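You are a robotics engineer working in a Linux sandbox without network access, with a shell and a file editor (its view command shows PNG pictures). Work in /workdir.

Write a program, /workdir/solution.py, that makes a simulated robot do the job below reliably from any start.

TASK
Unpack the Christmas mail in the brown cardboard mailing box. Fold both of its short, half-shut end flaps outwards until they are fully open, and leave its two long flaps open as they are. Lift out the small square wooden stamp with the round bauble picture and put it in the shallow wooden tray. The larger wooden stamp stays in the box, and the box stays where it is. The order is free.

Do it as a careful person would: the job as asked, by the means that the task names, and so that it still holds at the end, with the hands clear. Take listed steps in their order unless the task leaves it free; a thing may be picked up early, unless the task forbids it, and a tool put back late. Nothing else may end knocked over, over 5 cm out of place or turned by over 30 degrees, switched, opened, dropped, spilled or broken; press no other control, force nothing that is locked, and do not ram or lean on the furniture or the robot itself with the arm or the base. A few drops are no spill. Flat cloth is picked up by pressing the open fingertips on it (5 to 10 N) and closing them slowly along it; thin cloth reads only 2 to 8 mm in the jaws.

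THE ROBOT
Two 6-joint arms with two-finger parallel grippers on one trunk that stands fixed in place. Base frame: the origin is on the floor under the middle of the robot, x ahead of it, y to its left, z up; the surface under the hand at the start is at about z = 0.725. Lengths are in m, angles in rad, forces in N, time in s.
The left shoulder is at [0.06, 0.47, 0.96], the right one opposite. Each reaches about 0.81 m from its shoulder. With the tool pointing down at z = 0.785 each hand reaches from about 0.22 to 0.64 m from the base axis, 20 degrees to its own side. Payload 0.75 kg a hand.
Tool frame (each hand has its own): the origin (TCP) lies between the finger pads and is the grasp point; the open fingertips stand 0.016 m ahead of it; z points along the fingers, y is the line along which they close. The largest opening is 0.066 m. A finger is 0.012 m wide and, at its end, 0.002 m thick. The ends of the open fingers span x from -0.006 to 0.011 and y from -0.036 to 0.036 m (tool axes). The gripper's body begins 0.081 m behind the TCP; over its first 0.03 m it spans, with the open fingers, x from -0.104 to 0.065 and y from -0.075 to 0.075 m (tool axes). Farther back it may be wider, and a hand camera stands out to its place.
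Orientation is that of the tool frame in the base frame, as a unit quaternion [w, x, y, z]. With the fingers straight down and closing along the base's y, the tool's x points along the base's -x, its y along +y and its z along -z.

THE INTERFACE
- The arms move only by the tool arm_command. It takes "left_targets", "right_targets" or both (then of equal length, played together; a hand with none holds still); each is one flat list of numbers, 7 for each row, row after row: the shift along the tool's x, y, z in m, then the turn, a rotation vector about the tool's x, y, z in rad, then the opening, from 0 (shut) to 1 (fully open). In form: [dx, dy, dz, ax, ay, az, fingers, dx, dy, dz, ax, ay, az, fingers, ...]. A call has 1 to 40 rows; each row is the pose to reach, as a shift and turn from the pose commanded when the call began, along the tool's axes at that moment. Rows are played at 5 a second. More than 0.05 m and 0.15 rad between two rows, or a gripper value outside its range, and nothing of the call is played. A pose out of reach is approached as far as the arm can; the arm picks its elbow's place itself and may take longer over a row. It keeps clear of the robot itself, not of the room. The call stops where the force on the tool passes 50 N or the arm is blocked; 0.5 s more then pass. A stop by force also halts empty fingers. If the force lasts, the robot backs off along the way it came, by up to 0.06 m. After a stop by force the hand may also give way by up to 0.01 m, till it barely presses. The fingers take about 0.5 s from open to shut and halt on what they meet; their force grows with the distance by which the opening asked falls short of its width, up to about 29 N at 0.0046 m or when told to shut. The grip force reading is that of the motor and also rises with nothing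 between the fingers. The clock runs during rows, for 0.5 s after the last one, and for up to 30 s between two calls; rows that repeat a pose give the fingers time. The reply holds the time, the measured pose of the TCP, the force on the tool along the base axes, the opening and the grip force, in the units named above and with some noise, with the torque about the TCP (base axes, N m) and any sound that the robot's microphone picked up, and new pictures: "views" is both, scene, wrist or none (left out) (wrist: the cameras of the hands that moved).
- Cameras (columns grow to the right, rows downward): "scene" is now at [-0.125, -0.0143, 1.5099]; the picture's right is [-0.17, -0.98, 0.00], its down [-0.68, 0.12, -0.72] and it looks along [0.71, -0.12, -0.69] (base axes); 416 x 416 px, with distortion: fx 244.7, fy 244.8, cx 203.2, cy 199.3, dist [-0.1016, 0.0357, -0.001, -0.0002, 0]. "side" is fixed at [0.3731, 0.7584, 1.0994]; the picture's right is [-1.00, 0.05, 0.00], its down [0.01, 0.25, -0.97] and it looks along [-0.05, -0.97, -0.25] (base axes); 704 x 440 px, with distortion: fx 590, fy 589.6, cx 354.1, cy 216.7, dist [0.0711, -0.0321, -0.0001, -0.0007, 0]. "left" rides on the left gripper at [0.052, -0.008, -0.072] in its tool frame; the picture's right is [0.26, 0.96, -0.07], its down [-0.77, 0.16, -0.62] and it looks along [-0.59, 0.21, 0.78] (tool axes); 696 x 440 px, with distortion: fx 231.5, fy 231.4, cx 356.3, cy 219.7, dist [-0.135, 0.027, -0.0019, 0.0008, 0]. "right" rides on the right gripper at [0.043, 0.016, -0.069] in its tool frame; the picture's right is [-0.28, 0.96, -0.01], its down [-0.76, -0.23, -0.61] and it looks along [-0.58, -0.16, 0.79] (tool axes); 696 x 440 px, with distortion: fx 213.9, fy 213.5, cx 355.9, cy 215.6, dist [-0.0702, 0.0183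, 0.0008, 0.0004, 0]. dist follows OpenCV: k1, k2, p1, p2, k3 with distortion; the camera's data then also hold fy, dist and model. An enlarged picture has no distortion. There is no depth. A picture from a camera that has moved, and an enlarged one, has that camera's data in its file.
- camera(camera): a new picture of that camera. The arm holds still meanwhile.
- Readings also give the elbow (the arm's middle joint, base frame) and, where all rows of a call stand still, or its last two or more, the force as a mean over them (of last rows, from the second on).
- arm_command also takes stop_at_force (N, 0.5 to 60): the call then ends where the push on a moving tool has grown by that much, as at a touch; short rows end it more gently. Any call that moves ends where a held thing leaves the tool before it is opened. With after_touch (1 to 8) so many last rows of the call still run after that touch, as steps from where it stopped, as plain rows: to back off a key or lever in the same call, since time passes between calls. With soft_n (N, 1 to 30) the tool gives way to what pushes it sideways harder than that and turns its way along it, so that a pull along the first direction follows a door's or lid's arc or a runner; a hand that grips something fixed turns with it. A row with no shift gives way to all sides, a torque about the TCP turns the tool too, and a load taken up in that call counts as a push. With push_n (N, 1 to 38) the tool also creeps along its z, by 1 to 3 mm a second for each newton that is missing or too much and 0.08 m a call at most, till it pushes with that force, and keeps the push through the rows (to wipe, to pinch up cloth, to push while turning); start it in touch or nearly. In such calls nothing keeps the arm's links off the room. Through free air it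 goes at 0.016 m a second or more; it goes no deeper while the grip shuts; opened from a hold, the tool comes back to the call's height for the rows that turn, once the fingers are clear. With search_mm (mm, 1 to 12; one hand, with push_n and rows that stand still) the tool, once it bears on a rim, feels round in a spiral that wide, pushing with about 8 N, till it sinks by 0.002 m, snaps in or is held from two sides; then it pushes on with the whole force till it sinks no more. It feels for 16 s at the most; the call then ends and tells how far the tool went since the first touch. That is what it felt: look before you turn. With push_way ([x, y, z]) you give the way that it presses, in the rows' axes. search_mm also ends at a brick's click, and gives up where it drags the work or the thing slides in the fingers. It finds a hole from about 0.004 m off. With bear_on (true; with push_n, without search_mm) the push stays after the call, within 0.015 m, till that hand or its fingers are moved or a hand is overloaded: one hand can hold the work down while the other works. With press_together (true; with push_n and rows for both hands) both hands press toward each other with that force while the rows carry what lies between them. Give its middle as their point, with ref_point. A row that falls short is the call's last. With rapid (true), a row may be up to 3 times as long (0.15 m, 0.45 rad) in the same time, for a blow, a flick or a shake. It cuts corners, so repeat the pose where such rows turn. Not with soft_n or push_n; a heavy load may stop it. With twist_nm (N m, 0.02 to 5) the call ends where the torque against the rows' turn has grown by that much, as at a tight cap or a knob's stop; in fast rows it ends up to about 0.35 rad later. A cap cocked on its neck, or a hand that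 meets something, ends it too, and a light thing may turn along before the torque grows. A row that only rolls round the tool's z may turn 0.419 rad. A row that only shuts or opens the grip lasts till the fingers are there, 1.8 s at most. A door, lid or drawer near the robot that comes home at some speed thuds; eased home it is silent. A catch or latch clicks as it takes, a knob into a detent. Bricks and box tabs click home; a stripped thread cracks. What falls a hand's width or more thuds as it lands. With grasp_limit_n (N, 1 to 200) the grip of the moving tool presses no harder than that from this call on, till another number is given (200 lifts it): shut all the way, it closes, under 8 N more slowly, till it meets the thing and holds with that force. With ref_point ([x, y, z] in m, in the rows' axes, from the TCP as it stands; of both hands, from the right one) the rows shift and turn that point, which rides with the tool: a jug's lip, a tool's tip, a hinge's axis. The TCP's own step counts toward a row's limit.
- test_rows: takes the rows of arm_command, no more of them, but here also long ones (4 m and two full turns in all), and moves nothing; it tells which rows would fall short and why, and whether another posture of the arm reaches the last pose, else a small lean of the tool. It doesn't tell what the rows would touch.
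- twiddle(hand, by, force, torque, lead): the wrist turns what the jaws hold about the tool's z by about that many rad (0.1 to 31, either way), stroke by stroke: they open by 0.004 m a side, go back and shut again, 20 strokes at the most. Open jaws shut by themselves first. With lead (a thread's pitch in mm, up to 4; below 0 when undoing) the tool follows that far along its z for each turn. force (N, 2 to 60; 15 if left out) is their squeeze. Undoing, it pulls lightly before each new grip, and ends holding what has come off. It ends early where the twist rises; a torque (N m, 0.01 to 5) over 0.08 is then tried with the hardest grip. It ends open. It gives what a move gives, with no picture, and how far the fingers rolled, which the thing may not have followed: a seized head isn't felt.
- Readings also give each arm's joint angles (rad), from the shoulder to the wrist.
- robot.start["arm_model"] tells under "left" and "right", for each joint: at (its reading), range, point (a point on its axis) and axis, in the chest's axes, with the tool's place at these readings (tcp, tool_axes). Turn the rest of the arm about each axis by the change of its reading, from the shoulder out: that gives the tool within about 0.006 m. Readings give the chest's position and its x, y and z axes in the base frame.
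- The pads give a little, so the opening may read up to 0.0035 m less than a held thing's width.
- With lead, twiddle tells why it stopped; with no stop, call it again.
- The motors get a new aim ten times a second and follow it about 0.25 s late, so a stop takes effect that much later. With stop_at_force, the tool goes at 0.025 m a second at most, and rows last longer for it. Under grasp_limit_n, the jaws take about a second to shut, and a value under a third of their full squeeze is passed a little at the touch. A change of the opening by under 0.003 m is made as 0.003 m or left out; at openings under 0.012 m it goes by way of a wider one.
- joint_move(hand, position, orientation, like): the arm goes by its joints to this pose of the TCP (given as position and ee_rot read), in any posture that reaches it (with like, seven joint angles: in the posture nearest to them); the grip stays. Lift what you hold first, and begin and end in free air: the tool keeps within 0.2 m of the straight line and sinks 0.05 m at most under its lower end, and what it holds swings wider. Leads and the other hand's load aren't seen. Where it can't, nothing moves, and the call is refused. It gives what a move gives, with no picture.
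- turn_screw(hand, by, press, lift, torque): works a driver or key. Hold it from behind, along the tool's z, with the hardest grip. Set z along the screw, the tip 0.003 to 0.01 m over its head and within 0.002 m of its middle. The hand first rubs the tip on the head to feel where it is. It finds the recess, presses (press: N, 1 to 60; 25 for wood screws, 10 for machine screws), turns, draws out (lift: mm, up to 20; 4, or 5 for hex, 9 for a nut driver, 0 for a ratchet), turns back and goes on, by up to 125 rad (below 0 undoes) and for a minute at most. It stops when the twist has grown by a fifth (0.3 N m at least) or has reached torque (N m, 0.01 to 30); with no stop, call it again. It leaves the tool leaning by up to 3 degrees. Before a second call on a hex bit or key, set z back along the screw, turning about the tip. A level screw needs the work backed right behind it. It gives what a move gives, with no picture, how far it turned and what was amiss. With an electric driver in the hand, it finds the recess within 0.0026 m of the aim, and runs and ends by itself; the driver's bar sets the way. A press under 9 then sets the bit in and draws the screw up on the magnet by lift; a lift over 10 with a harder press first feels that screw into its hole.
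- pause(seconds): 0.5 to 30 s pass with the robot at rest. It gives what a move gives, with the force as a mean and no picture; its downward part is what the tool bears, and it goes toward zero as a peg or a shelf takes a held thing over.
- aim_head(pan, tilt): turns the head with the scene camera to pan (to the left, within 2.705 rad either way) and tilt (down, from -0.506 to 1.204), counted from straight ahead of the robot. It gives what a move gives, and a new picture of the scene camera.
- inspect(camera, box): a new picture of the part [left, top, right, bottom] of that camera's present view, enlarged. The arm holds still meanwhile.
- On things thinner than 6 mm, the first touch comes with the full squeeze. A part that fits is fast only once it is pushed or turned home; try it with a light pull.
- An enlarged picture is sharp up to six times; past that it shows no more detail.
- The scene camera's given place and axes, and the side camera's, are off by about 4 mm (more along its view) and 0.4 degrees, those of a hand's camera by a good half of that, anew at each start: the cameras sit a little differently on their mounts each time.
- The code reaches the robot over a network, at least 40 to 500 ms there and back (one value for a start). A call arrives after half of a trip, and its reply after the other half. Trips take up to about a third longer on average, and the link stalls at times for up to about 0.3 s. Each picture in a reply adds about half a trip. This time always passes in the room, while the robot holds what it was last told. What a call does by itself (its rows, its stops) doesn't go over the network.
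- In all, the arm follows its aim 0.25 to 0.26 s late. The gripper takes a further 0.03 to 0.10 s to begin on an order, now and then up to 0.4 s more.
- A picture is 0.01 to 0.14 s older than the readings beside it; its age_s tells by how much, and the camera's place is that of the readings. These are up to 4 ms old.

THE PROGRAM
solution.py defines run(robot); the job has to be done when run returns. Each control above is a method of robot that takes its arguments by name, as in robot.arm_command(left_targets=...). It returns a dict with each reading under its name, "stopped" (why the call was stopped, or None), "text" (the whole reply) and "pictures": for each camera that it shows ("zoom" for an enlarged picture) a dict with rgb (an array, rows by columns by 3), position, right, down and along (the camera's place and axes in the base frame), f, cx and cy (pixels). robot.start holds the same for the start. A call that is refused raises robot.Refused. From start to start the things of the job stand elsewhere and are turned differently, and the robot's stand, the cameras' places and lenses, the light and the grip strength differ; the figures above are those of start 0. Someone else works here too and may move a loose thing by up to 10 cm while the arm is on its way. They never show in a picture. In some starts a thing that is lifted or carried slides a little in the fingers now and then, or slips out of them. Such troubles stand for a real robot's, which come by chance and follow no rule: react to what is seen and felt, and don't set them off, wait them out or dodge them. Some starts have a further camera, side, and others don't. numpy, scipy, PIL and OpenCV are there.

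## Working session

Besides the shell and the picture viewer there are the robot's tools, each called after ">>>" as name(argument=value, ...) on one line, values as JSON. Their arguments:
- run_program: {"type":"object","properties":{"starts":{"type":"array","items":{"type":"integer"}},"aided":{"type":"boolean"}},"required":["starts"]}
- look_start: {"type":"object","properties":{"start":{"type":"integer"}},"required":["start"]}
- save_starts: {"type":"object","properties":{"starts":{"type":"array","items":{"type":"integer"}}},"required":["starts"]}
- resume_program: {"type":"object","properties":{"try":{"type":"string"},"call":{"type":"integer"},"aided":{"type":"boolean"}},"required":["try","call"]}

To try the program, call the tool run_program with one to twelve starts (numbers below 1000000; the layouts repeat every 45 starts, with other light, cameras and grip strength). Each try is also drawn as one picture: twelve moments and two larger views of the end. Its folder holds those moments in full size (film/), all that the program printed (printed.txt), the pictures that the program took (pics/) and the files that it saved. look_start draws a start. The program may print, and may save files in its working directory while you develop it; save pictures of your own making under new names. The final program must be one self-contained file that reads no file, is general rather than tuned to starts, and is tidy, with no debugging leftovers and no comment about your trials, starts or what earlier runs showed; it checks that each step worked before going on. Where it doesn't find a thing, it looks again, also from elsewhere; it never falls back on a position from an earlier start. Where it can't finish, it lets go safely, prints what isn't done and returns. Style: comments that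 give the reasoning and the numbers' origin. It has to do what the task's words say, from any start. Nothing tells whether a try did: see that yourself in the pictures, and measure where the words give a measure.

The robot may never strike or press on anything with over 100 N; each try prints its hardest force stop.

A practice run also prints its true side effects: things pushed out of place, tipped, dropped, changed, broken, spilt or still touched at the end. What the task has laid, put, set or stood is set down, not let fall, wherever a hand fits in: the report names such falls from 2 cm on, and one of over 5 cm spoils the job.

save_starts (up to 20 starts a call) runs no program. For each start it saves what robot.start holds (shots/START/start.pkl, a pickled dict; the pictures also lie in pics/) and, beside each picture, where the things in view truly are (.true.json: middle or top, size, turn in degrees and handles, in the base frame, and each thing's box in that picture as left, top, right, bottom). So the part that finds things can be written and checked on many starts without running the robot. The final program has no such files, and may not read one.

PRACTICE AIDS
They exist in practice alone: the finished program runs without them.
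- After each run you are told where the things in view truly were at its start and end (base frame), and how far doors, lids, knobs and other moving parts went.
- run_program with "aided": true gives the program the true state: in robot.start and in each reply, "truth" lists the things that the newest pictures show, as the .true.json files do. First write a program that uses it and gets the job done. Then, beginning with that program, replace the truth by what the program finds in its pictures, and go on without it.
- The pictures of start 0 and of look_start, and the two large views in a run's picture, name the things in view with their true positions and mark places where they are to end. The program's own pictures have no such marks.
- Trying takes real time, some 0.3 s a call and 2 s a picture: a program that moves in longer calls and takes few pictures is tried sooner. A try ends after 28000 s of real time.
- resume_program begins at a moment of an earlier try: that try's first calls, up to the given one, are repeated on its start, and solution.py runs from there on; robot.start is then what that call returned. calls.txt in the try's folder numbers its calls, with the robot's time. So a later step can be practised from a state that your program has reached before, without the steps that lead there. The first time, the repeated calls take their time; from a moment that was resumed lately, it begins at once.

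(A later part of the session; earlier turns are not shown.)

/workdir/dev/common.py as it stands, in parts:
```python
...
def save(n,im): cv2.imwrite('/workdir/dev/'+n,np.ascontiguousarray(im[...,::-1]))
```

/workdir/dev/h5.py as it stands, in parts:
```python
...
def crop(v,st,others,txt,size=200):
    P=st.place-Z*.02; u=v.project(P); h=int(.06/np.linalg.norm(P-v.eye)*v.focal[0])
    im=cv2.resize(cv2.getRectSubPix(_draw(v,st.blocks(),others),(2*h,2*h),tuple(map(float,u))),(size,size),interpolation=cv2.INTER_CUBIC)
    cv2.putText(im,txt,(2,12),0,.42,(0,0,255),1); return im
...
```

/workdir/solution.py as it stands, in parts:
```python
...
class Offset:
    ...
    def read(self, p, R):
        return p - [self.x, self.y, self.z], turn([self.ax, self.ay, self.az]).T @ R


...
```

>>> run_program(starts=[4515,9016,13517,18018,22519,27020,31521,36022,40523,45024,49525,54026])

```text
start 4515: the program ran to its end; ended at 343 s after 139 calls; force stops 0; side effects: none; picture: runs/030_start4515/film.png
truly, at the start (base frame, m): mailing box left flap middle [0.402, 0.338, 0.816], turned to 30.0 degrees (shut 0.0, open 112.0); mailing box right flap middle [0.445, 0.066, 0.816], turned to 30.0 degrees (shut 0.0, open 106.0); bauble stamp middle [0.424, 0.202, 0.771], turned -81.0 degrees; wooden stamp tray top [0.443, -0.158, 0.735], turned 162.0 degrees; mailing box front flap middle [0.351, 0.19, 0.833], turned to 116.0 degrees (shut 0.0, open 116.0); mailing box back flap middle [0.488, 0.212, 0.835], turned to 99.0 degrees (shut 0.0, open 99.0); mailing box middle [0.424, 0.202, 0.768], turned -81.0 degrees; gingerbread stamp middle [0.424, 0.202, 0.746], turned -81.0 degrees; star stamp middle [0.354, -0.182, 0.748], turned 167.0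 degrees; wooden stamp tray middle [0.443, -0.158, 0.743], turned 162.0 degrees; tree stamp middle [0.438, -0.204, 0.748], turned 158.0 degrees; white wrapping paper middle [0.667, 0.258, 0.749]; large cellophane bag middle [0.684, 0.235, 0.748]; paper gift bag middle [0.68, 0.256, 0.742]; snowflake stamp middle [0.521, -0.231, 0.748], turned 155.0 degrees
truly, at the end (base frame, m): mailing box left flap middle [0.408, 0.374, 0.827], turned to 116.8 degrees (shut 0.0, open 112.0); mailing box right flap middle [0.456, 0.028, 0.826], turned to 120.4 degrees (shut 0.0, open 106.0); bauble stamp middle [0.395, -0.105, 0.748], turned -112.0 degrees; wooden stamp tray top [0.443, -0.158, 0.735], turned 162.0 degrees; mailing box front flap middle [0.36, 0.192, 0.833], turned to 116.1 degrees (shut 0.0, open 116.0); mailing box back flap middle [0.497, 0.211, 0.835], turned to 99.0 degrees (shut 0.0, open 99.0); ink mixing tile middle [0.553, -0.425, 0.733], turned -79.0 degrees
truly, parts that move: mailing box left flap turns from 0 (shut) to 112 (open) degrees: 30 at the start, 30 to 116.9 on the way, 116.8 at the end; mailing box right flap turns from 0 (shut) to 106 (open) degrees: 30 at the start, 29.9 to 121.1 on the way, 120.4 at the end; mailing box front flap turns from 0 (shut) to 116 (open) degrees: 116 at the start, 116 to 116.1 on the way, 116.1 at the end; mailing box back flap turns from 0 (shut) to 99 (open) degrees: 99 at the start, 99 to 99 on the way, 99 at the end
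Done: both end flaps are open and the bauble stamp lies in the tray.

start 9016: the program ran to its end; ended at 365 s after 138 calls; force stops 0; side effects: none; picture: runs/030_start9016/film.png
truly, at the start (base frame, m): mailing box left flap middle [0.544, 0.286, 0.778], turned to 30.0 degrees (shut 0.0, open 112.0); mailing box right flap middle [0.51, 0.04, 0.778], turned to 30.0 degrees (shut 0.0, open 106.0); bauble stamp middle [0.527, 0.163, 0.739], turned -98.0 degrees; wooden stamp tray top [0.498, -0.174, 0.706], turned -68.0 degrees; mailing box front flap middle [0.462, 0.172, 0.792], turned to 116.0 degrees (shut 0.0, open 116.0); mailing box back flap middle [0.585, 0.155, 0.795], turned to 99.0 degrees (shut 0.0, open 99.0); snowflake stamp middle [0.506, -0.069, 0.718], turned -75.0 degrees; mailing box middle [0.527, 0.163, 0.734], turned -98.0 degrees; gingerbread stamp middle [0.527, 0.163, 0.716], turned -98.0 degrees; wooden stamp tray middle [0.498, -0.174, 0.714], turned -68.0 degrees; tree stamp middle [0.537, -0.148, 0.718], turned -73.0 degrees; star stamp middle [0.572, -0.226, 0.718], turned -64.0 degrees; white wrapping paper middle [0.771, 0.194, 0.72]
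truly, at the end (base frame, m): mailing box left flap middle [0.551, 0.324, 0.785], turned to 126.0 degrees (shut 0.0, open 112.0); mailing box right flap middle [0.505, 0.009, 0.786], turned to 123.1 degrees (shut 0.0, open 106.0); bauble stamp middle [0.491, -0.234, 0.718], turned -99.0 degrees; wooden stamp tray top [0.498, -0.174, 0.706], turned -68.0 degrees
truly, parts that move: mailing box left flap turns from 0 (shut) to 112 (open) degrees: 30 at the start, 30 to 126 on the way, 126 at the end; mailing box right flap turns from 0 (shut) to 106 (open) degrees: 30 at the start, 29.8 to 123.1 on the way, 123.1 at the end; mailing box front flap turns from 0 (shut) to 116 (open) degrees: 116 at the start, 116 to 116.3 on the way, 116.3 at the end; mailing box back flap turns from 0 (shut) to 99 (open) degrees: 99 at the start, 99 to 99.1 on the way, 99.1 at the end
Done: both end flaps are open and the bauble stamp lies in the tray.

start 13517: the program ran to its end; ended at 371 s after 156 calls; force stops 0; side effects: none; picture: runs/030_start13517/film.png
truly, at the start (base frame, m): mailing box left flap middle [0.502, 0.276, 0.801], turned to 30.0 degrees (shut 0.0, open 112.0); mailing box right flap middle [0.509, 0.024, 0.801], turned to 30.0 degrees (shut 0.0, open 106.0); bauble stamp middle [0.506, 0.15, 0.759], turned -88.0 degrees; wooden stamp tray top [0.43, -0.211, 0.728], turned 118.0 degrees; mailing box front flap middle [0.439, 0.148, 0.816], turned to 116.0 degrees (shut 0.0, open 116.0); star stamp middle [0.349, -0.17, 0.739], turned 123.0 degrees; mailing box back flap middle [0.565, 0.152, 0.819], turned to 99.0 degrees (shut 0.0, open 99.0); wooden stamp tray middle [0.43, -0.211, 0.737], turned 118.0 degrees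; tree stamp middle [0.394, -0.242, 0.739], turned 114.0 degrees; mailing box middle [0.506, 0.15, 0.757], turned -88.0 degrees; gingerbread stamp middle [0.504, 0.138, 0.737], turned -87.0 degrees; snowflake stamp middle [0.434, -0.316, 0.739], turned 112.0 degrees
truly, at the end (base frame, m): mailing box left flap middle [0.504, 0.302, 0.811], turned to 117.4 degrees (shut 0.0, open 112.0); mailing box right flap middle [0.507, -0.016, 0.81], turned to 119.2 degrees (shut 0.0, open 106.0); bauble stamp middle [0.48, -0.205, 0.739], turned 92.0 degrees; wooden stamp tray top [0.43, -0.211, 0.728], turned 118.0 degrees; snowflake stamp middle [0.434, -0.316, 0.739], turned 112.0 degrees
truly, parts that move: mailing box left flap turns from 0 (shut) to 112 (open) degrees: 30 at the start, 30 to 117.4 on the way, 117.4 at the end; mailing box right flap turns from 0 (shut) to 106 (open) degrees: 30 at the start, 30 to 119.2 on the way, 119.2 at the end; mailing box front flap turns from 0 (shut) to 116 (open) degrees: 116 at the start, 116 to 116 on the way, 116 at the end; mailing box back flap turns from 0 (shut) to 99 (open) degrees: 99 at the start, 99 to 99 on the way, 99 at the end
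Done: both end flaps are open and the bauble stamp lies in the tray.

start 18018: the program ran to its end; ended at 354 s after 138 calls; force stops 0; side effects: none; picture: runs/030_start18018/film.png
truly, at the start (base frame, m): mailing box left flap middle [0.553, 0.287, 0.895], turned to 30.0 degrees (shut 0.0, open 112.0); mailing box right flap middle [0.541, 0.0, 0.895], turned to 30.0 degrees (shut 0.0, open 106.0); bauble stamp middle [0.547, 0.144, 0.848], turned -92.0 degrees; wooden stamp tray top [0.422, -0.214, 0.814], turned 96.0 degrees; star stamp middle [0.358, -0.135, 0.826], turned 101.0 degrees; mailing box front flap middle [0.471, 0.147, 0.912], turned to 116.0 degrees (shut 0.0, open 116.0); tree stamp middle [0.373, -0.23, 0.826], turned 92.0 degrees; wooden stamp tray middle [0.422, -0.214, 0.822], turned 96.0 degrees; snowflake stamp middle [0.384, -0.325, 0.826], turned 90.0 degrees; mailing box middle [0.547, 0.144, 0.846], turned -92.0 degrees; gingerbread stamp middle [0.547, 0.144, 0.824], turned -92.0 degrees; mailing box back flap middle [0.614, 0.141, 0.915], turned to 99.0 degrees (shut 0.0, open 99.0)
truly, at the end (base frame, m): mailing box left flap middle [0.555, 0.329, 0.905], turned to 120.1 degrees (shut 0.0, open 112.0); mailing box right flap middle [0.54, -0.038, 0.903], turned to 127.3 degrees (shut 0.0, open 106.0); bauble stamp middle [0.475, -0.222, 0.826], turned -124.0 degrees; wooden stamp tray top [0.422, -0.214, 0.814], turned 96.0 degrees; snowflake stamp middle [0.384, -0.325, 0.826], turned 90.0 degrees; ink mixing tile middle [0.55, -0.593, 0.812], turned -39.0 degrees; tree stamp middle [0.373, -0.23, 0.826], turned 92.0 degrees; wooden stamp tray middle [0.422, -0.214, 0.822], turned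 96.0 degrees; mailing box front flap middle [0.471, 0.15, 0.912], turned to 116.3 degrees (shut 0.0, open 116.0)
truly, parts that move: mailing box left flap turns from 0 (shut) to 112 (open) degrees: 30 at the start, 30 to 120.1 on the way, 120.1 at the end; mailing box right flap turns from 0 (shut) to 106 (open) degrees: 30 at the start, 29.8 to 127.3 on the way, 127.3 at the end; mailing box front flap turns from 0 (shut) to 116 (open) degrees: 116 at the start, 116 to 116.3 on the way, 116.3 at the end; mailing box back flap turns from 0 (shut) to 99 (open) degrees: 99 at the start, 99 to 99.1 on the way, 99.1 at the end
Done: both end flaps are open and the bauble stamp lies in the tray.

start 22519: the program ran to its end; ended at 340 s after 142 calls; force stops 0; side effects: none; picture: runs/030_start22519/film.png
truly, at the start (base frame, m): mailing box left flap middle [0.494, 0.32, 0.875], turned to 30.0 degrees (shut 0.0, open 112.0); mailing box right flap middle [0.519, 0.027, 0.875], turned to 30.0 degrees (shut 0.0, open 106.0); bauble stamp middle [0.506, 0.174, 0.832], turned -85.0 degrees; wooden stamp tray top [0.474, -0.214, 0.798], turned 142.0 degrees; mailing box front flap middle [0.429, 0.167, 0.892], turned to 116.0 degrees (shut 0.0, open 116.0); star stamp middle [0.37, -0.208, 0.81], turned 147.0 degrees; wooden stamp tray middle [0.474, -0.214, 0.806], turned 142.0 degrees; tree stamp middle [0.449, -0.263, 0.81], turned 138.0 degrees; mailing box middle [0.506, 0.174, 0.828], turned -85.0 degrees; gingerbread stamp middle [0.506, 0.174, 0.808], turned -85.0 degrees; mailing box back flap middle [0.575, 0.18, 0.895], turned to 99.0 degrees (shut 0.0, open 99.0); postal scale tare button middle [0.533, 0.869, 0.812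], slid to -0.0 (shut 0.0, open 0.002); snowflake stamp middle [0.526, -0.322, 0.81], turned 135.0 degrees
truly, at the end (base frame, m): mailing box left flap middle [0.491, 0.362, 0.884], turned to 126.1 degrees (shut 0.0, open 112.0); mailing box right flap middle [0.522, -0.011, 0.886], turned to 118.1 degrees (shut 0.0, open 106.0); bauble stamp middle [0.516, -0.185, 0.81], turned -143.0 degrees; wooden stamp tray top [0.474, -0.214, 0.798], turned 142.0 degrees; tree stamp middle [0.45, -0.263, 0.81], turned 138.0 degrees; snowflake stamp middle [0.526, -0.322, 0.81], turned 135.0 degrees; star stamp middle [0.37, -0.207, 0.81], turned 147.0 degrees; mailing box front flap middle [0.429, 0.168, 0.892], turned to 116.2 degrees (shut 0.0, open 116.0); ink mixing tile middle [0.629, -0.521, 0.796], turned -120.0 degrees
truly, parts that move: mailing box left flap turns from 0 (shut) to 112 (open) degrees: 30 at the start, 30 to 126.1 on the way, 126.1 at the end; mailing box right flap turns from 0 (shut) to 106 (open) degrees: 30 at the start, 29.8 to 118.4 on the way, 118.1 at the end; mailing box front flap turns from 0 (shut) to 116 (open) degrees: 116 at the start, 116 to 116.2 on the way, 116.2 at the end; mailing box back flap turns from 0 (shut) to 99 (open) degrees: 99 at the start, 99 to 99.1 on the way, 99.1 at the end; postal scale tare button slides from 0 (shut) to 2 (open) mm: -0 at the start, -0 to -0 on the way, -0 at the end
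Done: both end flaps are open and the bauble stamp lies in the tray.

start 27020: the program ran to its end; ended at 298 s after 130 calls; force stops 0; side effects: none; picture: runs/030_start27020/film.png
truly, at the start (base frame, m): mailing box left flap middle [0.524, 0.226, 0.873], turned to 30.0 degrees (shut 0.0, open 112.0); mailing box right flap middle [0.498, -0.081, 0.873], turned to 30.0 degrees (shut 0.0, open 106.0); bauble stamp middle [0.511, 0.073, 0.827], turned -95.0 degrees; wooden stamp tray top [0.398, -0.291, 0.792], turned 77.0 degrees; star stamp middle [0.363, -0.198, 0.805], turned 82.0 degrees; mailing box front flap middle [0.429, 0.08, 0.891], turned to 116.0 degrees (shut 0.0, open 116.0); tree stamp middle [0.347, -0.29, 0.805], turned 73.0 degrees; wooden stamp tray middle [0.398, -0.291, 0.801], turned 77.0 degrees; snowflake stamp middle [0.325, -0.38, 0.805], turned 70.0 degrees; mailing box back flap middle [0.583, 0.067, 0.894], turned to 99.0 degrees (shut 0.0, open 99.0); mailing box middle [0.511, 0.073, 0.823], turned -95.0 degrees; gingerbread stamp middle [0.511, 0.073, 0.802], turned -95.0 degrees; postal scale tare button middle [0.657, 0.756, 0.806], slid to -0.0 (shut 0.0, open 0.002)
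truly, at the end (base frame, m): mailing box left flap middle [0.53, 0.26, 0.884], turned to 120.5 degrees (shut 0.0, open 112.0); mailing box right flap middle [0.495, -0.13, 0.884], turned to 119.9 degrees (shut 0.0, open 106.0); bauble stamp middle [0.445, -0.321, 0.805], turned -125.0 degrees; wooden stamp tray top [0.401, -0.29, 0.792], turned 77.0 degrees; snowflake stamp middle [0.328, -0.38, 0.805], turned 70.0 degrees; tree stamp middle [0.349, -0.289, 0.805], turned 73.0 degrees; ink mixing tile middle [0.519, -0.612, 0.789], turned -58.0 degrees; wooden stamp tray middle [0.401, -0.29, 0.801], turned 77.0 degrees; star stamp middle [0.366, -0.197, 0.805], turned 82.0 degrees
truly, parts that move: mailing box left flap turns from 0 (shut) to 112 (open) degrees: 30 at the start, 30 to 122.4 on the way, 120.5 at the end; mailing box right flap turns from 0 (shut) to 106 (open) degrees: 30 at the start, 29.9 to 120.7 on the way, 119.9 at the end; mailing box front flap turns from 0 (shut) to 116 (open) degrees: 116 at the start, 116 to 116.1 on the way, 116.1 at the end; mailing box back flap turns from 0 (shut) to 99 (open) degrees: 99 at the start, 99 to 99 on the way, 99 at the end; postal scale tare button slides from 0 (shut) to 2 (open) mm: -0 at the start, -0 to -0 on the way, -0 at the end
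Done: both end flaps are open and the bauble stamp lies in the tray.

start 31521: the program ran to its end; ended at 334 s after 141 calls; force stops 0; side effects: none; picture: runs/030_start31521/film.png
truly, at the start (base frame, m): mailing box left flap middle [0.509, 0.243, 0.81], turned to 30.0 degrees (shut 0.0, open 112.0); mailing box right flap middle [0.485, -0.032, 0.81], turned to 30.0 degrees (shut 0.0, open 106.0); bauble stamp middle [0.497, 0.106, 0.768], turned -95.0 degrees; wooden stamp tray top [0.434, -0.247, 0.734], turned 173.0 degrees; mailing box front flap middle [0.424, 0.112, 0.826], turned to 116.0 degrees (shut 0.0, open 116.0); mailing box back flap middle [0.562, 0.1, 0.829], turned to 99.0 degrees (shut 0.0, open 99.0); mailing box middle [0.497, 0.106, 0.764], turned -95.0 degrees; gingerbread stamp middle [0.497, 0.106, 0.744], turned -95.0 degrees; star stamp middle [0.346, -0.29, 0.746], turned 178.0 degrees; wooden stamp tray middle [0.434, -0.247, 0.741], turned 173.0 degrees; tree stamp middle [0.438, -0.296, 0.746], turned 169.0 degrees
truly, at the end (base frame, m): mailing box left flap middle [0.51, 0.281, 0.82], turned to 121.5 degrees (shut 0.0, open 112.0); mailing box right flap middle [0.487, -0.069, 0.82], turned to 120.1 degrees (shut 0.0, open 106.0); bauble stamp middle [0.463, -0.209, 0.746], turned 54.0 degrees; wooden stamp tray top [0.434, -0.247, 0.734], turned 173.0 degrees; ink mixing tile middle [0.525, -0.511, 0.732], turned -60.0 degrees; star stamp middle [0.346, -0.29, 0.746], turned 178.0 degrees; tree stamp middle [0.438, -0.296, 0.746], turned 169.0 degrees
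truly, parts that move: mailing box left flap turns from 0 (shut) to 112 (open) degrees: 30 at the start, 30 to 121.5 on the way, 121.5 at the end; mailing box right flap turns from 0 (shut) to 106 (open) degrees: 30 at the start, 29.8 to 122.3 on the way, 120.1 at the end; mailing box front flap turns from 0 (shut) to 116 (open) degrees: 116 at the start, 116 to 116.4 on the way, 116.4 at the end; mailing box back flap turns from 0 (shut) to 99 (open) degrees: 99 at the start, 99 to 99.1 on the way, 99.1 at the end
Done: both end flaps are open and the bauble stamp lies in the tray.

start 36022: the program ran to its end; ended at 316 s after 139 calls; force stops 0; side effects: none; picture: runs/030_start36022/film.png
truly, at the start (base frame, m): mailing box left flap middle [0.517, 0.266, 0.877], turned to 30.0 degrees (shut 0.0, open 112.0); mailing box right flap middle [0.547, -0.025, 0.877], turned to 30.0 degrees (shut 0.0, open 106.0); bauble stamp middle [0.532, 0.12, 0.832], turned -84.0 degrees; wooden stamp tray top [0.474, -0.373, 0.796], turned -81.0 degrees; mailing box front flap middle [0.455, 0.112, 0.894], turned to 116.0 degrees (shut 0.0, open 116.0); snowflake stamp middle [0.504, -0.254, 0.808], turned -87.0 degrees; mailing box middle [0.532, 0.12, 0.828], turned -84.0 degrees; gingerbread stamp middle [0.532, 0.12, 0.807], turned -84.0 degrees; mailing box back flap middle [0.6, 0.128, 0.897], turned to 99.0 degrees (shut 0.0, open 99.0); tree stamp middle [0.521, -0.354, 0.808], turned -85.0 degrees; wooden stamp tray middle [0.474, -0.373, 0.804], turned -81.0 degrees
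truly, at the end (base frame, m): mailing box left flap middle [0.515, 0.298, 0.886], turned to 124.0 degrees (shut 0.0, open 112.0); mailing box right flap middle [0.55, -0.075, 0.887], turned to 121.8 degrees (shut 0.0, open 106.0); bauble stamp middle [0.452, -0.424, 0.808], turned -140.0 degrees; wooden stamp tray top [0.479, -0.369, 0.796], turned -81.0 degrees; star stamp middle [0.546, -0.451, 0.808], turned -76.0 degrees; wooden stamp tray middle [0.479, -0.369, 0.804], turned -81.0 degrees; tree stamp middle [0.524, -0.351, 0.808], turned -84.0 degrees; snowflake stamp middle [0.508, -0.25, 0.808], turned -87.0 degrees
truly, parts that move: mailing box left flap turns from 0 (shut) to 112 (open) degrees: 30 at the start, 30 to 124 on the way, 124 at the end; mailing box right flap turns from 0 (shut) to 106 (open) degrees: 30 at the start, 29.7 to 121.8 on the way, 121.8 at the end; mailing box front flap turns from 0 (shut) to 116 (open) degrees: 116 at the start, 116 to 116.5 on the way, 116.5 at the end; mailing box back flap turns from 0 (shut) to 99 (open) degrees: 99 at the start, 98.9 to 99 on the way, 99 at the end
Done: both end flaps are open and the bauble stamp lies in the tray.

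start 40523: the program ran to its end; ended at 309 s after 133 calls; force stops 0; side effects: none; picture: runs/030_start40523/film.png
truly, at the start (base frame, m): mailing box left flap middle [0.496, 0.226, 0.797], turned to 30.0 degrees (shut 0.0, open 112.0); mailing box right flap middle [0.525, -0.028, 0.797], turned to 30.0 degrees (shut 0.0, open 106.0); bauble stamp middle [0.511, 0.099, 0.756], turned -83.0 degrees; wooden stamp tray top [0.493, -0.301, 0.723], turned 21.0 degrees; mailing box front flap middle [0.443, 0.091, 0.812], turned to 116.0 degrees (shut 0.0, open 116.0); mailing box back flap middle [0.57, 0.106, 0.815], turned to 99.0 degrees (shut 0.0, open 99.0); mailing box middle [0.511, 0.099, 0.752], turned -83.0 degrees; snowflake stamp middle [0.395, -0.291, 0.735], turned 14.0 degrees; gingerbread stamp middle [0.511, 0.099, 0.733], turned -83.0 degrees; tree stamp middle [0.469, -0.262, 0.735], turned 17.0 degrees; star stamp middle [0.541, -0.23, 0.735], turned 26.0 degrees; wooden stamp tray middle [0.493, -0.301, 0.731], turned 21.0 degrees
truly, at the end (base frame, m): mailing box left flap middle [0.493, 0.257, 0.803], turned to 132.9 degrees (shut 0.0, open 112.0); mailing box right flap middle [0.535, -0.07, 0.805], turned to 124.9 degrees (shut 0.0, open 106.0); bauble stamp middle [0.573, -0.303, 0.735], turned -82.0 degrees; wooden stamp tray top [0.493, -0.301, 0.723], turned 21.0 degrees; snowflake stamp middle [0.395, -0.291, 0.735], turned 14.0 degrees
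truly, parts that move: mailing box left flap turns from 0 (shut) to 112 (open) degrees: 30 at the start, 30 to 132.9 on the way, 132.9 at the end; mailing box right flap turns from 0 (shut) to 106 (open) degrees: 30 at the start, 29.9 to 124.9 on the way, 124.9 at the end; mailing box front flap turns from 0 (shut) to 116 (open) degrees: 116 at the start, 116 to 116.1 on the way, 116.1 at the end; mailing box back flap turns from 0 (shut) to 99 (open) degrees: 99 at the start, 99 to 99 on the way, 99 at the end
Done: both end flaps are open and the bauble stamp lies in the tray.

start 45024: the program ran to its end; ended at 317 s after 134 calls; force stops 0; side effects: none; picture: runs/030_start45024/film.png
truly, at the start (base frame, m): mailing box left flap middle [0.547, 0.258, 0.893], turned to 30.0 degrees (shut 0.0, open 112.0); mailing box right flap middle [0.509, -0.051, 0.893], turned to 30.0 degrees (shut 0.0, open 106.0); bauble stamp middle [0.528, 0.104, 0.85], turned -97.0 degrees; wooden stamp tray top [0.521, -0.315, 0.814], turned 97.0 degrees; mailing box front flap middle [0.446, 0.113, 0.91], turned to 116.0 degrees (shut 0.0, open 116.0); star stamp middle [0.449, -0.235, 0.827], turned 102.0 degrees; mailing box middle [0.528, 0.104, 0.844], turned -97.0 degrees; gingerbread stamp middle [0.528, 0.104, 0.824], turned -97.0 degrees; mailing box back flap middle [0.601, 0.095, 0.913], turned to 99.0 degrees (shut 0.0, open 99.0); tree stamp middle [0.467, -0.333, 0.827], turned 93.0 degrees; wooden stamp tray middle [0.521, -0.315, 0.823], turned 97.0 degrees; snowflake stamp middle [0.48, -0.431, 0.827], turned 91.0 degrees
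truly, at the end (base frame, m): mailing box left flap middle [0.551, 0.3, 0.904], turned to 120.4 degrees (shut 0.0, open 112.0); mailing box right flap middle [0.505, -0.094, 0.904], turned to 120.4 degrees (shut 0.0, open 106.0); bauble stamp middle [0.581, -0.335, 0.827], turned -132.0 degrees; wooden stamp tray top [0.521, -0.314, 0.814], turned 97.0 degrees; snowflake stamp middle [0.481, -0.431, 0.827], turned 91.0 degrees; tree stamp middle [0.468, -0.332, 0.827], turned 93.0 degrees; ink mixing tile middle [0.565, -0.625, 0.811], turned -82.0 degrees; wooden stamp tray middle [0.521, -0.314, 0.823], turned 97.0 degrees; star stamp middle [0.45, -0.234, 0.827], turned 102.0 degrees
truly, parts that move: mailing box left flap turns from 0 (shut) to 112 (open) degrees: 30 at the start, 30 to 120.4 on the way, 120.4 at the end; mailing box right flap turns from 0 (shut) to 106 (open) degrees: 30 at the start, 29.8 to 120.4 on the way, 120.4 at the end; mailing box front flap turns from 0 (shut) to 116 (open) degrees: 116 at the start, 116 to 116.2 on the way, 116.2 at the end; mailing box back flap turns from 0 (shut) to 99 (open) degrees: 99 at the start, 99 to 99.1 on the way, 99.1 at the end
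Done: both end flaps are open and the bauble stamp lies in the tray.

start 49525: the program ran to its end; ended at 325 s after 133 calls; force stops 0; side effects: none; picture: runs/030_start49525/film.png
truly, at the start (base frame, m): mailing box left flap middle [0.5, 0.266, 0.915], turned to 30.0 degrees (shut 0.0, open 112.0); mailing box right flap middle [0.499, -0.046, 0.915], turned to 30.0 degrees (shut 0.0, open 106.0); bauble stamp middle [0.499, 0.11, 0.864], turned -90.0 degrees; wooden stamp tray top [0.517, -0.274, 0.825], turned 139.0 degrees; mailing box front flap middle [0.417, 0.111, 0.933], turned to 116.0 degrees (shut 0.0, open 116.0); postal scale tare button middle [0.52, 0.826, 0.84], slid to -0.0 (shut 0.0, open 0.002); star stamp middle [0.417, -0.264, 0.839], turned 144.0 degrees; mailing box back flap middle [0.573, 0.11, 0.936], turned to 99.0 degrees (shut 0.0, open 99.0); mailing box middle [0.499, 0.11, 0.861], turned -90.0 degrees; gingerbread stamp middle [0.499, 0.11, 0.837], turned -90.0 degrees; wooden stamp tray middle [0.517, -0.274, 0.834], turned 139.0 degrees; tree stamp middle [0.492, -0.32, 0.839], turned 135.0 degrees; postal scale middle [0.605, 0.895, 0.829], turned -84.0 degrees
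truly, at the end (base frame, m): mailing box left flap middle [0.501, 0.307, 0.926], turned to 118.8 degrees (shut 0.0, open 112.0); mailing box right flap middle [0.496, -0.089, 0.925], turned to 121.9 degrees (shut 0.0, open 106.0); bauble stamp middle [0.522, -0.221, 0.839], turned -87.0 degrees; wooden stamp tray top [0.518, -0.274, 0.825], turned 139.0 degrees; tree stamp middle [0.492, -0.32, 0.839], turned 135.0 degrees; star stamp middle [0.418, -0.263, 0.839], turned 144.0 degrees; snowflake stamp middle [0.562, -0.381, 0.839], turned 133.0 degrees; wooden stamp tray middle [0.518, -0.274, 0.834], turned 139.0 degrees; mailing box front flap middle [0.415, 0.111, 0.933], turned to 116.4 degrees (shut 0.0, open 116.0); postal scale tare button middle [0.52, 0.826, 0.84], slid to -0.0 (shut 0.0, open 0.002)
truly, parts that move: mailing box left flap turns from 0 (shut) to 112 (open) degrees: 30 at the start, 30 to 118.8 on the way, 118.8 at the end; mailing box right flap turns from 0 (shut) to 106 (open) degrees: 30 at the start, 29.7 to 121.9 on the way, 121.9 at the end; mailing box front flap turns from 0 (shut) to 116 (open) degrees: 116 at the start, 116 to 116.4 on the way, 116.4 at the end; postal scale tare button slides from 0 (shut) to 2 (open) mm: -0 at the start, -0 to -0 on the way, -0 at the end; mailing box back flap turns from 0 (shut) to 99 (open) degrees: 99 at the start, 99 to 99.1 on the way, 99.1 at the end
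Done: both end flaps are open and the bauble stamp lies in the tray.

start 54026: the program ran to its end; ended at 366 s after 162 calls; force stops 0; side effects: none; picture: runs/030_start54026/film.png
truly, at the start (base frame, m): mailing box left flap middle [0.553, 0.315, 0.882], turned to 30.0 degrees (shut 0.0, open 112.0); mailing box right flap middle [0.544, 0.031, 0.882], turned to 30.0 degrees (shut 0.0, open 106.0); bauble stamp middle [0.548, 0.173, 0.84], turned -92.0 degrees; wooden stamp tray top [0.478, -0.277, 0.805], turned 4.0 degrees; mailing box front flap middle [0.473, 0.175, 0.898], turned to 116.0 degrees (shut 0.0, open 116.0); snowflake stamp middle [0.364, -0.23, 0.817], turned -3.0 degrees; mailing box back flap middle [0.615, 0.171, 0.901], turned to 99.0 degrees (shut 0.0, open 99.0); mailing box middle [0.548, 0.173, 0.835], turned -92.0 degrees; gingerbread stamp middle [0.548, 0.173, 0.815], turned -92.0 degrees; tree stamp middle [0.463, -0.223, 0.817], turned 0.0 degrees; wooden stamp tray middle [0.478, -0.277, 0.812], turned 4.0 degrees; star stamp middle [0.562, -0.211, 0.817], turned 9.0 degrees
truly, at the end (base frame, m): mailing box left flap middle [0.555, 0.355, 0.892], turned to 121.1 degrees (shut 0.0, open 112.0); mailing box right flap middle [0.541, -0.007, 0.891], turned to 124.9 degrees (shut 0.0, open 106.0); bauble stamp middle [0.482, -0.317, 0.817], turned -121.0 degrees; wooden stamp tray top [0.478, -0.277, 0.805], turned 4.0 degrees; ink mixing tile middle [0.549, -0.548, 0.802], turned -113.0 degrees; snowflake stamp middle [0.364, -0.23, 0.817], turned -3.0 degrees; wooden stamp tray middle [0.478, -0.277, 0.812], turned 4.0 degrees; mailing box front flap middle [0.472, 0.178, 0.898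], turned to 116.4 degrees (shut 0.0, open 116.0); tree stamp middle [0.463, -0.223, 0.817], turned 0.0 degrees
truly, parts that move: mailing box left flap turns from 0 (shut) to 112 (open) degrees: 30 at the start, 30 to 121.1 on the way, 121.1 at the end; mailing box right flap turns from 0 (shut) to 106 (open) degrees: 30 at the start, 29.8 to 124.9 on the way, 124.9 at the end; mailing box front flap turns from 0 (shut) to 116 (open) degrees: 116 at the start, 116 to 116.4 on the way, 116.4 at the end; mailing box back flap turns from 0 (shut) to 99 (open) degrees: 99 at the start, 99 to 99.1 on the way, 99.1 at the end
Done: both end flaps are open and the bauble stamp lies in the tray.
```

```bash
cd /workdir && cat > dev/sheet.py <<'EOF'
import sys,glob
from PIL import Image,ImageDraw
ds=sorted(glob.glob('/workdir/runs/%s_start*'%sys.argv[1]),key=lambda d:int(d.split('start')[-1]))
S=330; im=Image.new('RGB',(6*S,((len(ds)+2)//3)*S))
for k,d in enumerate(ds):
    z=sorted(glob.glob(d+'/pics/*_zoom.png'))
    for j,f in enumerate((z[-4],z[-3])):
        p=Image.open(f).convert('RGB'); w,h=p.size; p=p.crop((w*.1,h*.1,w*.9,h*.9)).resize((S,S),Image.LANCZOS)
        ImageDraw.Draw(p).text((4,4),d.split('start')[-1],fill=(255,0,0)); im.paste(p,((2*(k%3)+j)*S,k//3*S))
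    print(d.split('/')[-1],open(d+'/printed.txt').read().strip().replace('\n',' | ')[:400])
im.save('/workdir/dev/sheet_%s.png'%sys.argv[1])
EOF
python3 dev/sheet.py 030; cp solution.py dev/solution_030.py
```

```text
030_start4515 Done: both end flaps are open and the bauble stamp lies in the tray.
030_start9016 Done: both end flaps are open and the bauble stamp lies in the tray.
030_start13517 Done: both end flaps are open and the bauble stamp lies in the tray.
030_start18018 Done: both end flaps are open and the bauble stamp lies in the tray.
030_start22519 Done: both end flaps are open and the bauble stamp lies in the tray.
030_start27020 Done: both end flaps are open and the bauble stamp lies in the tray.
030_start31521 Done: both end flaps are open and the bauble stamp lies in the tray.
030_start36022 Done: both end flaps are open and the bauble stamp lies in the tray.
030_start40523 Done: both end flaps are open and the bauble stamp lies in the tray.
030_start45024 Done: both end flaps are open and the bauble stamp lies in the tray.
030_start49525 Done: both end flaps are open and the bauble stamp lies in the tray.
030_start54026 Done: both end flaps are open and the bauble stamp lies in the tray.
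```

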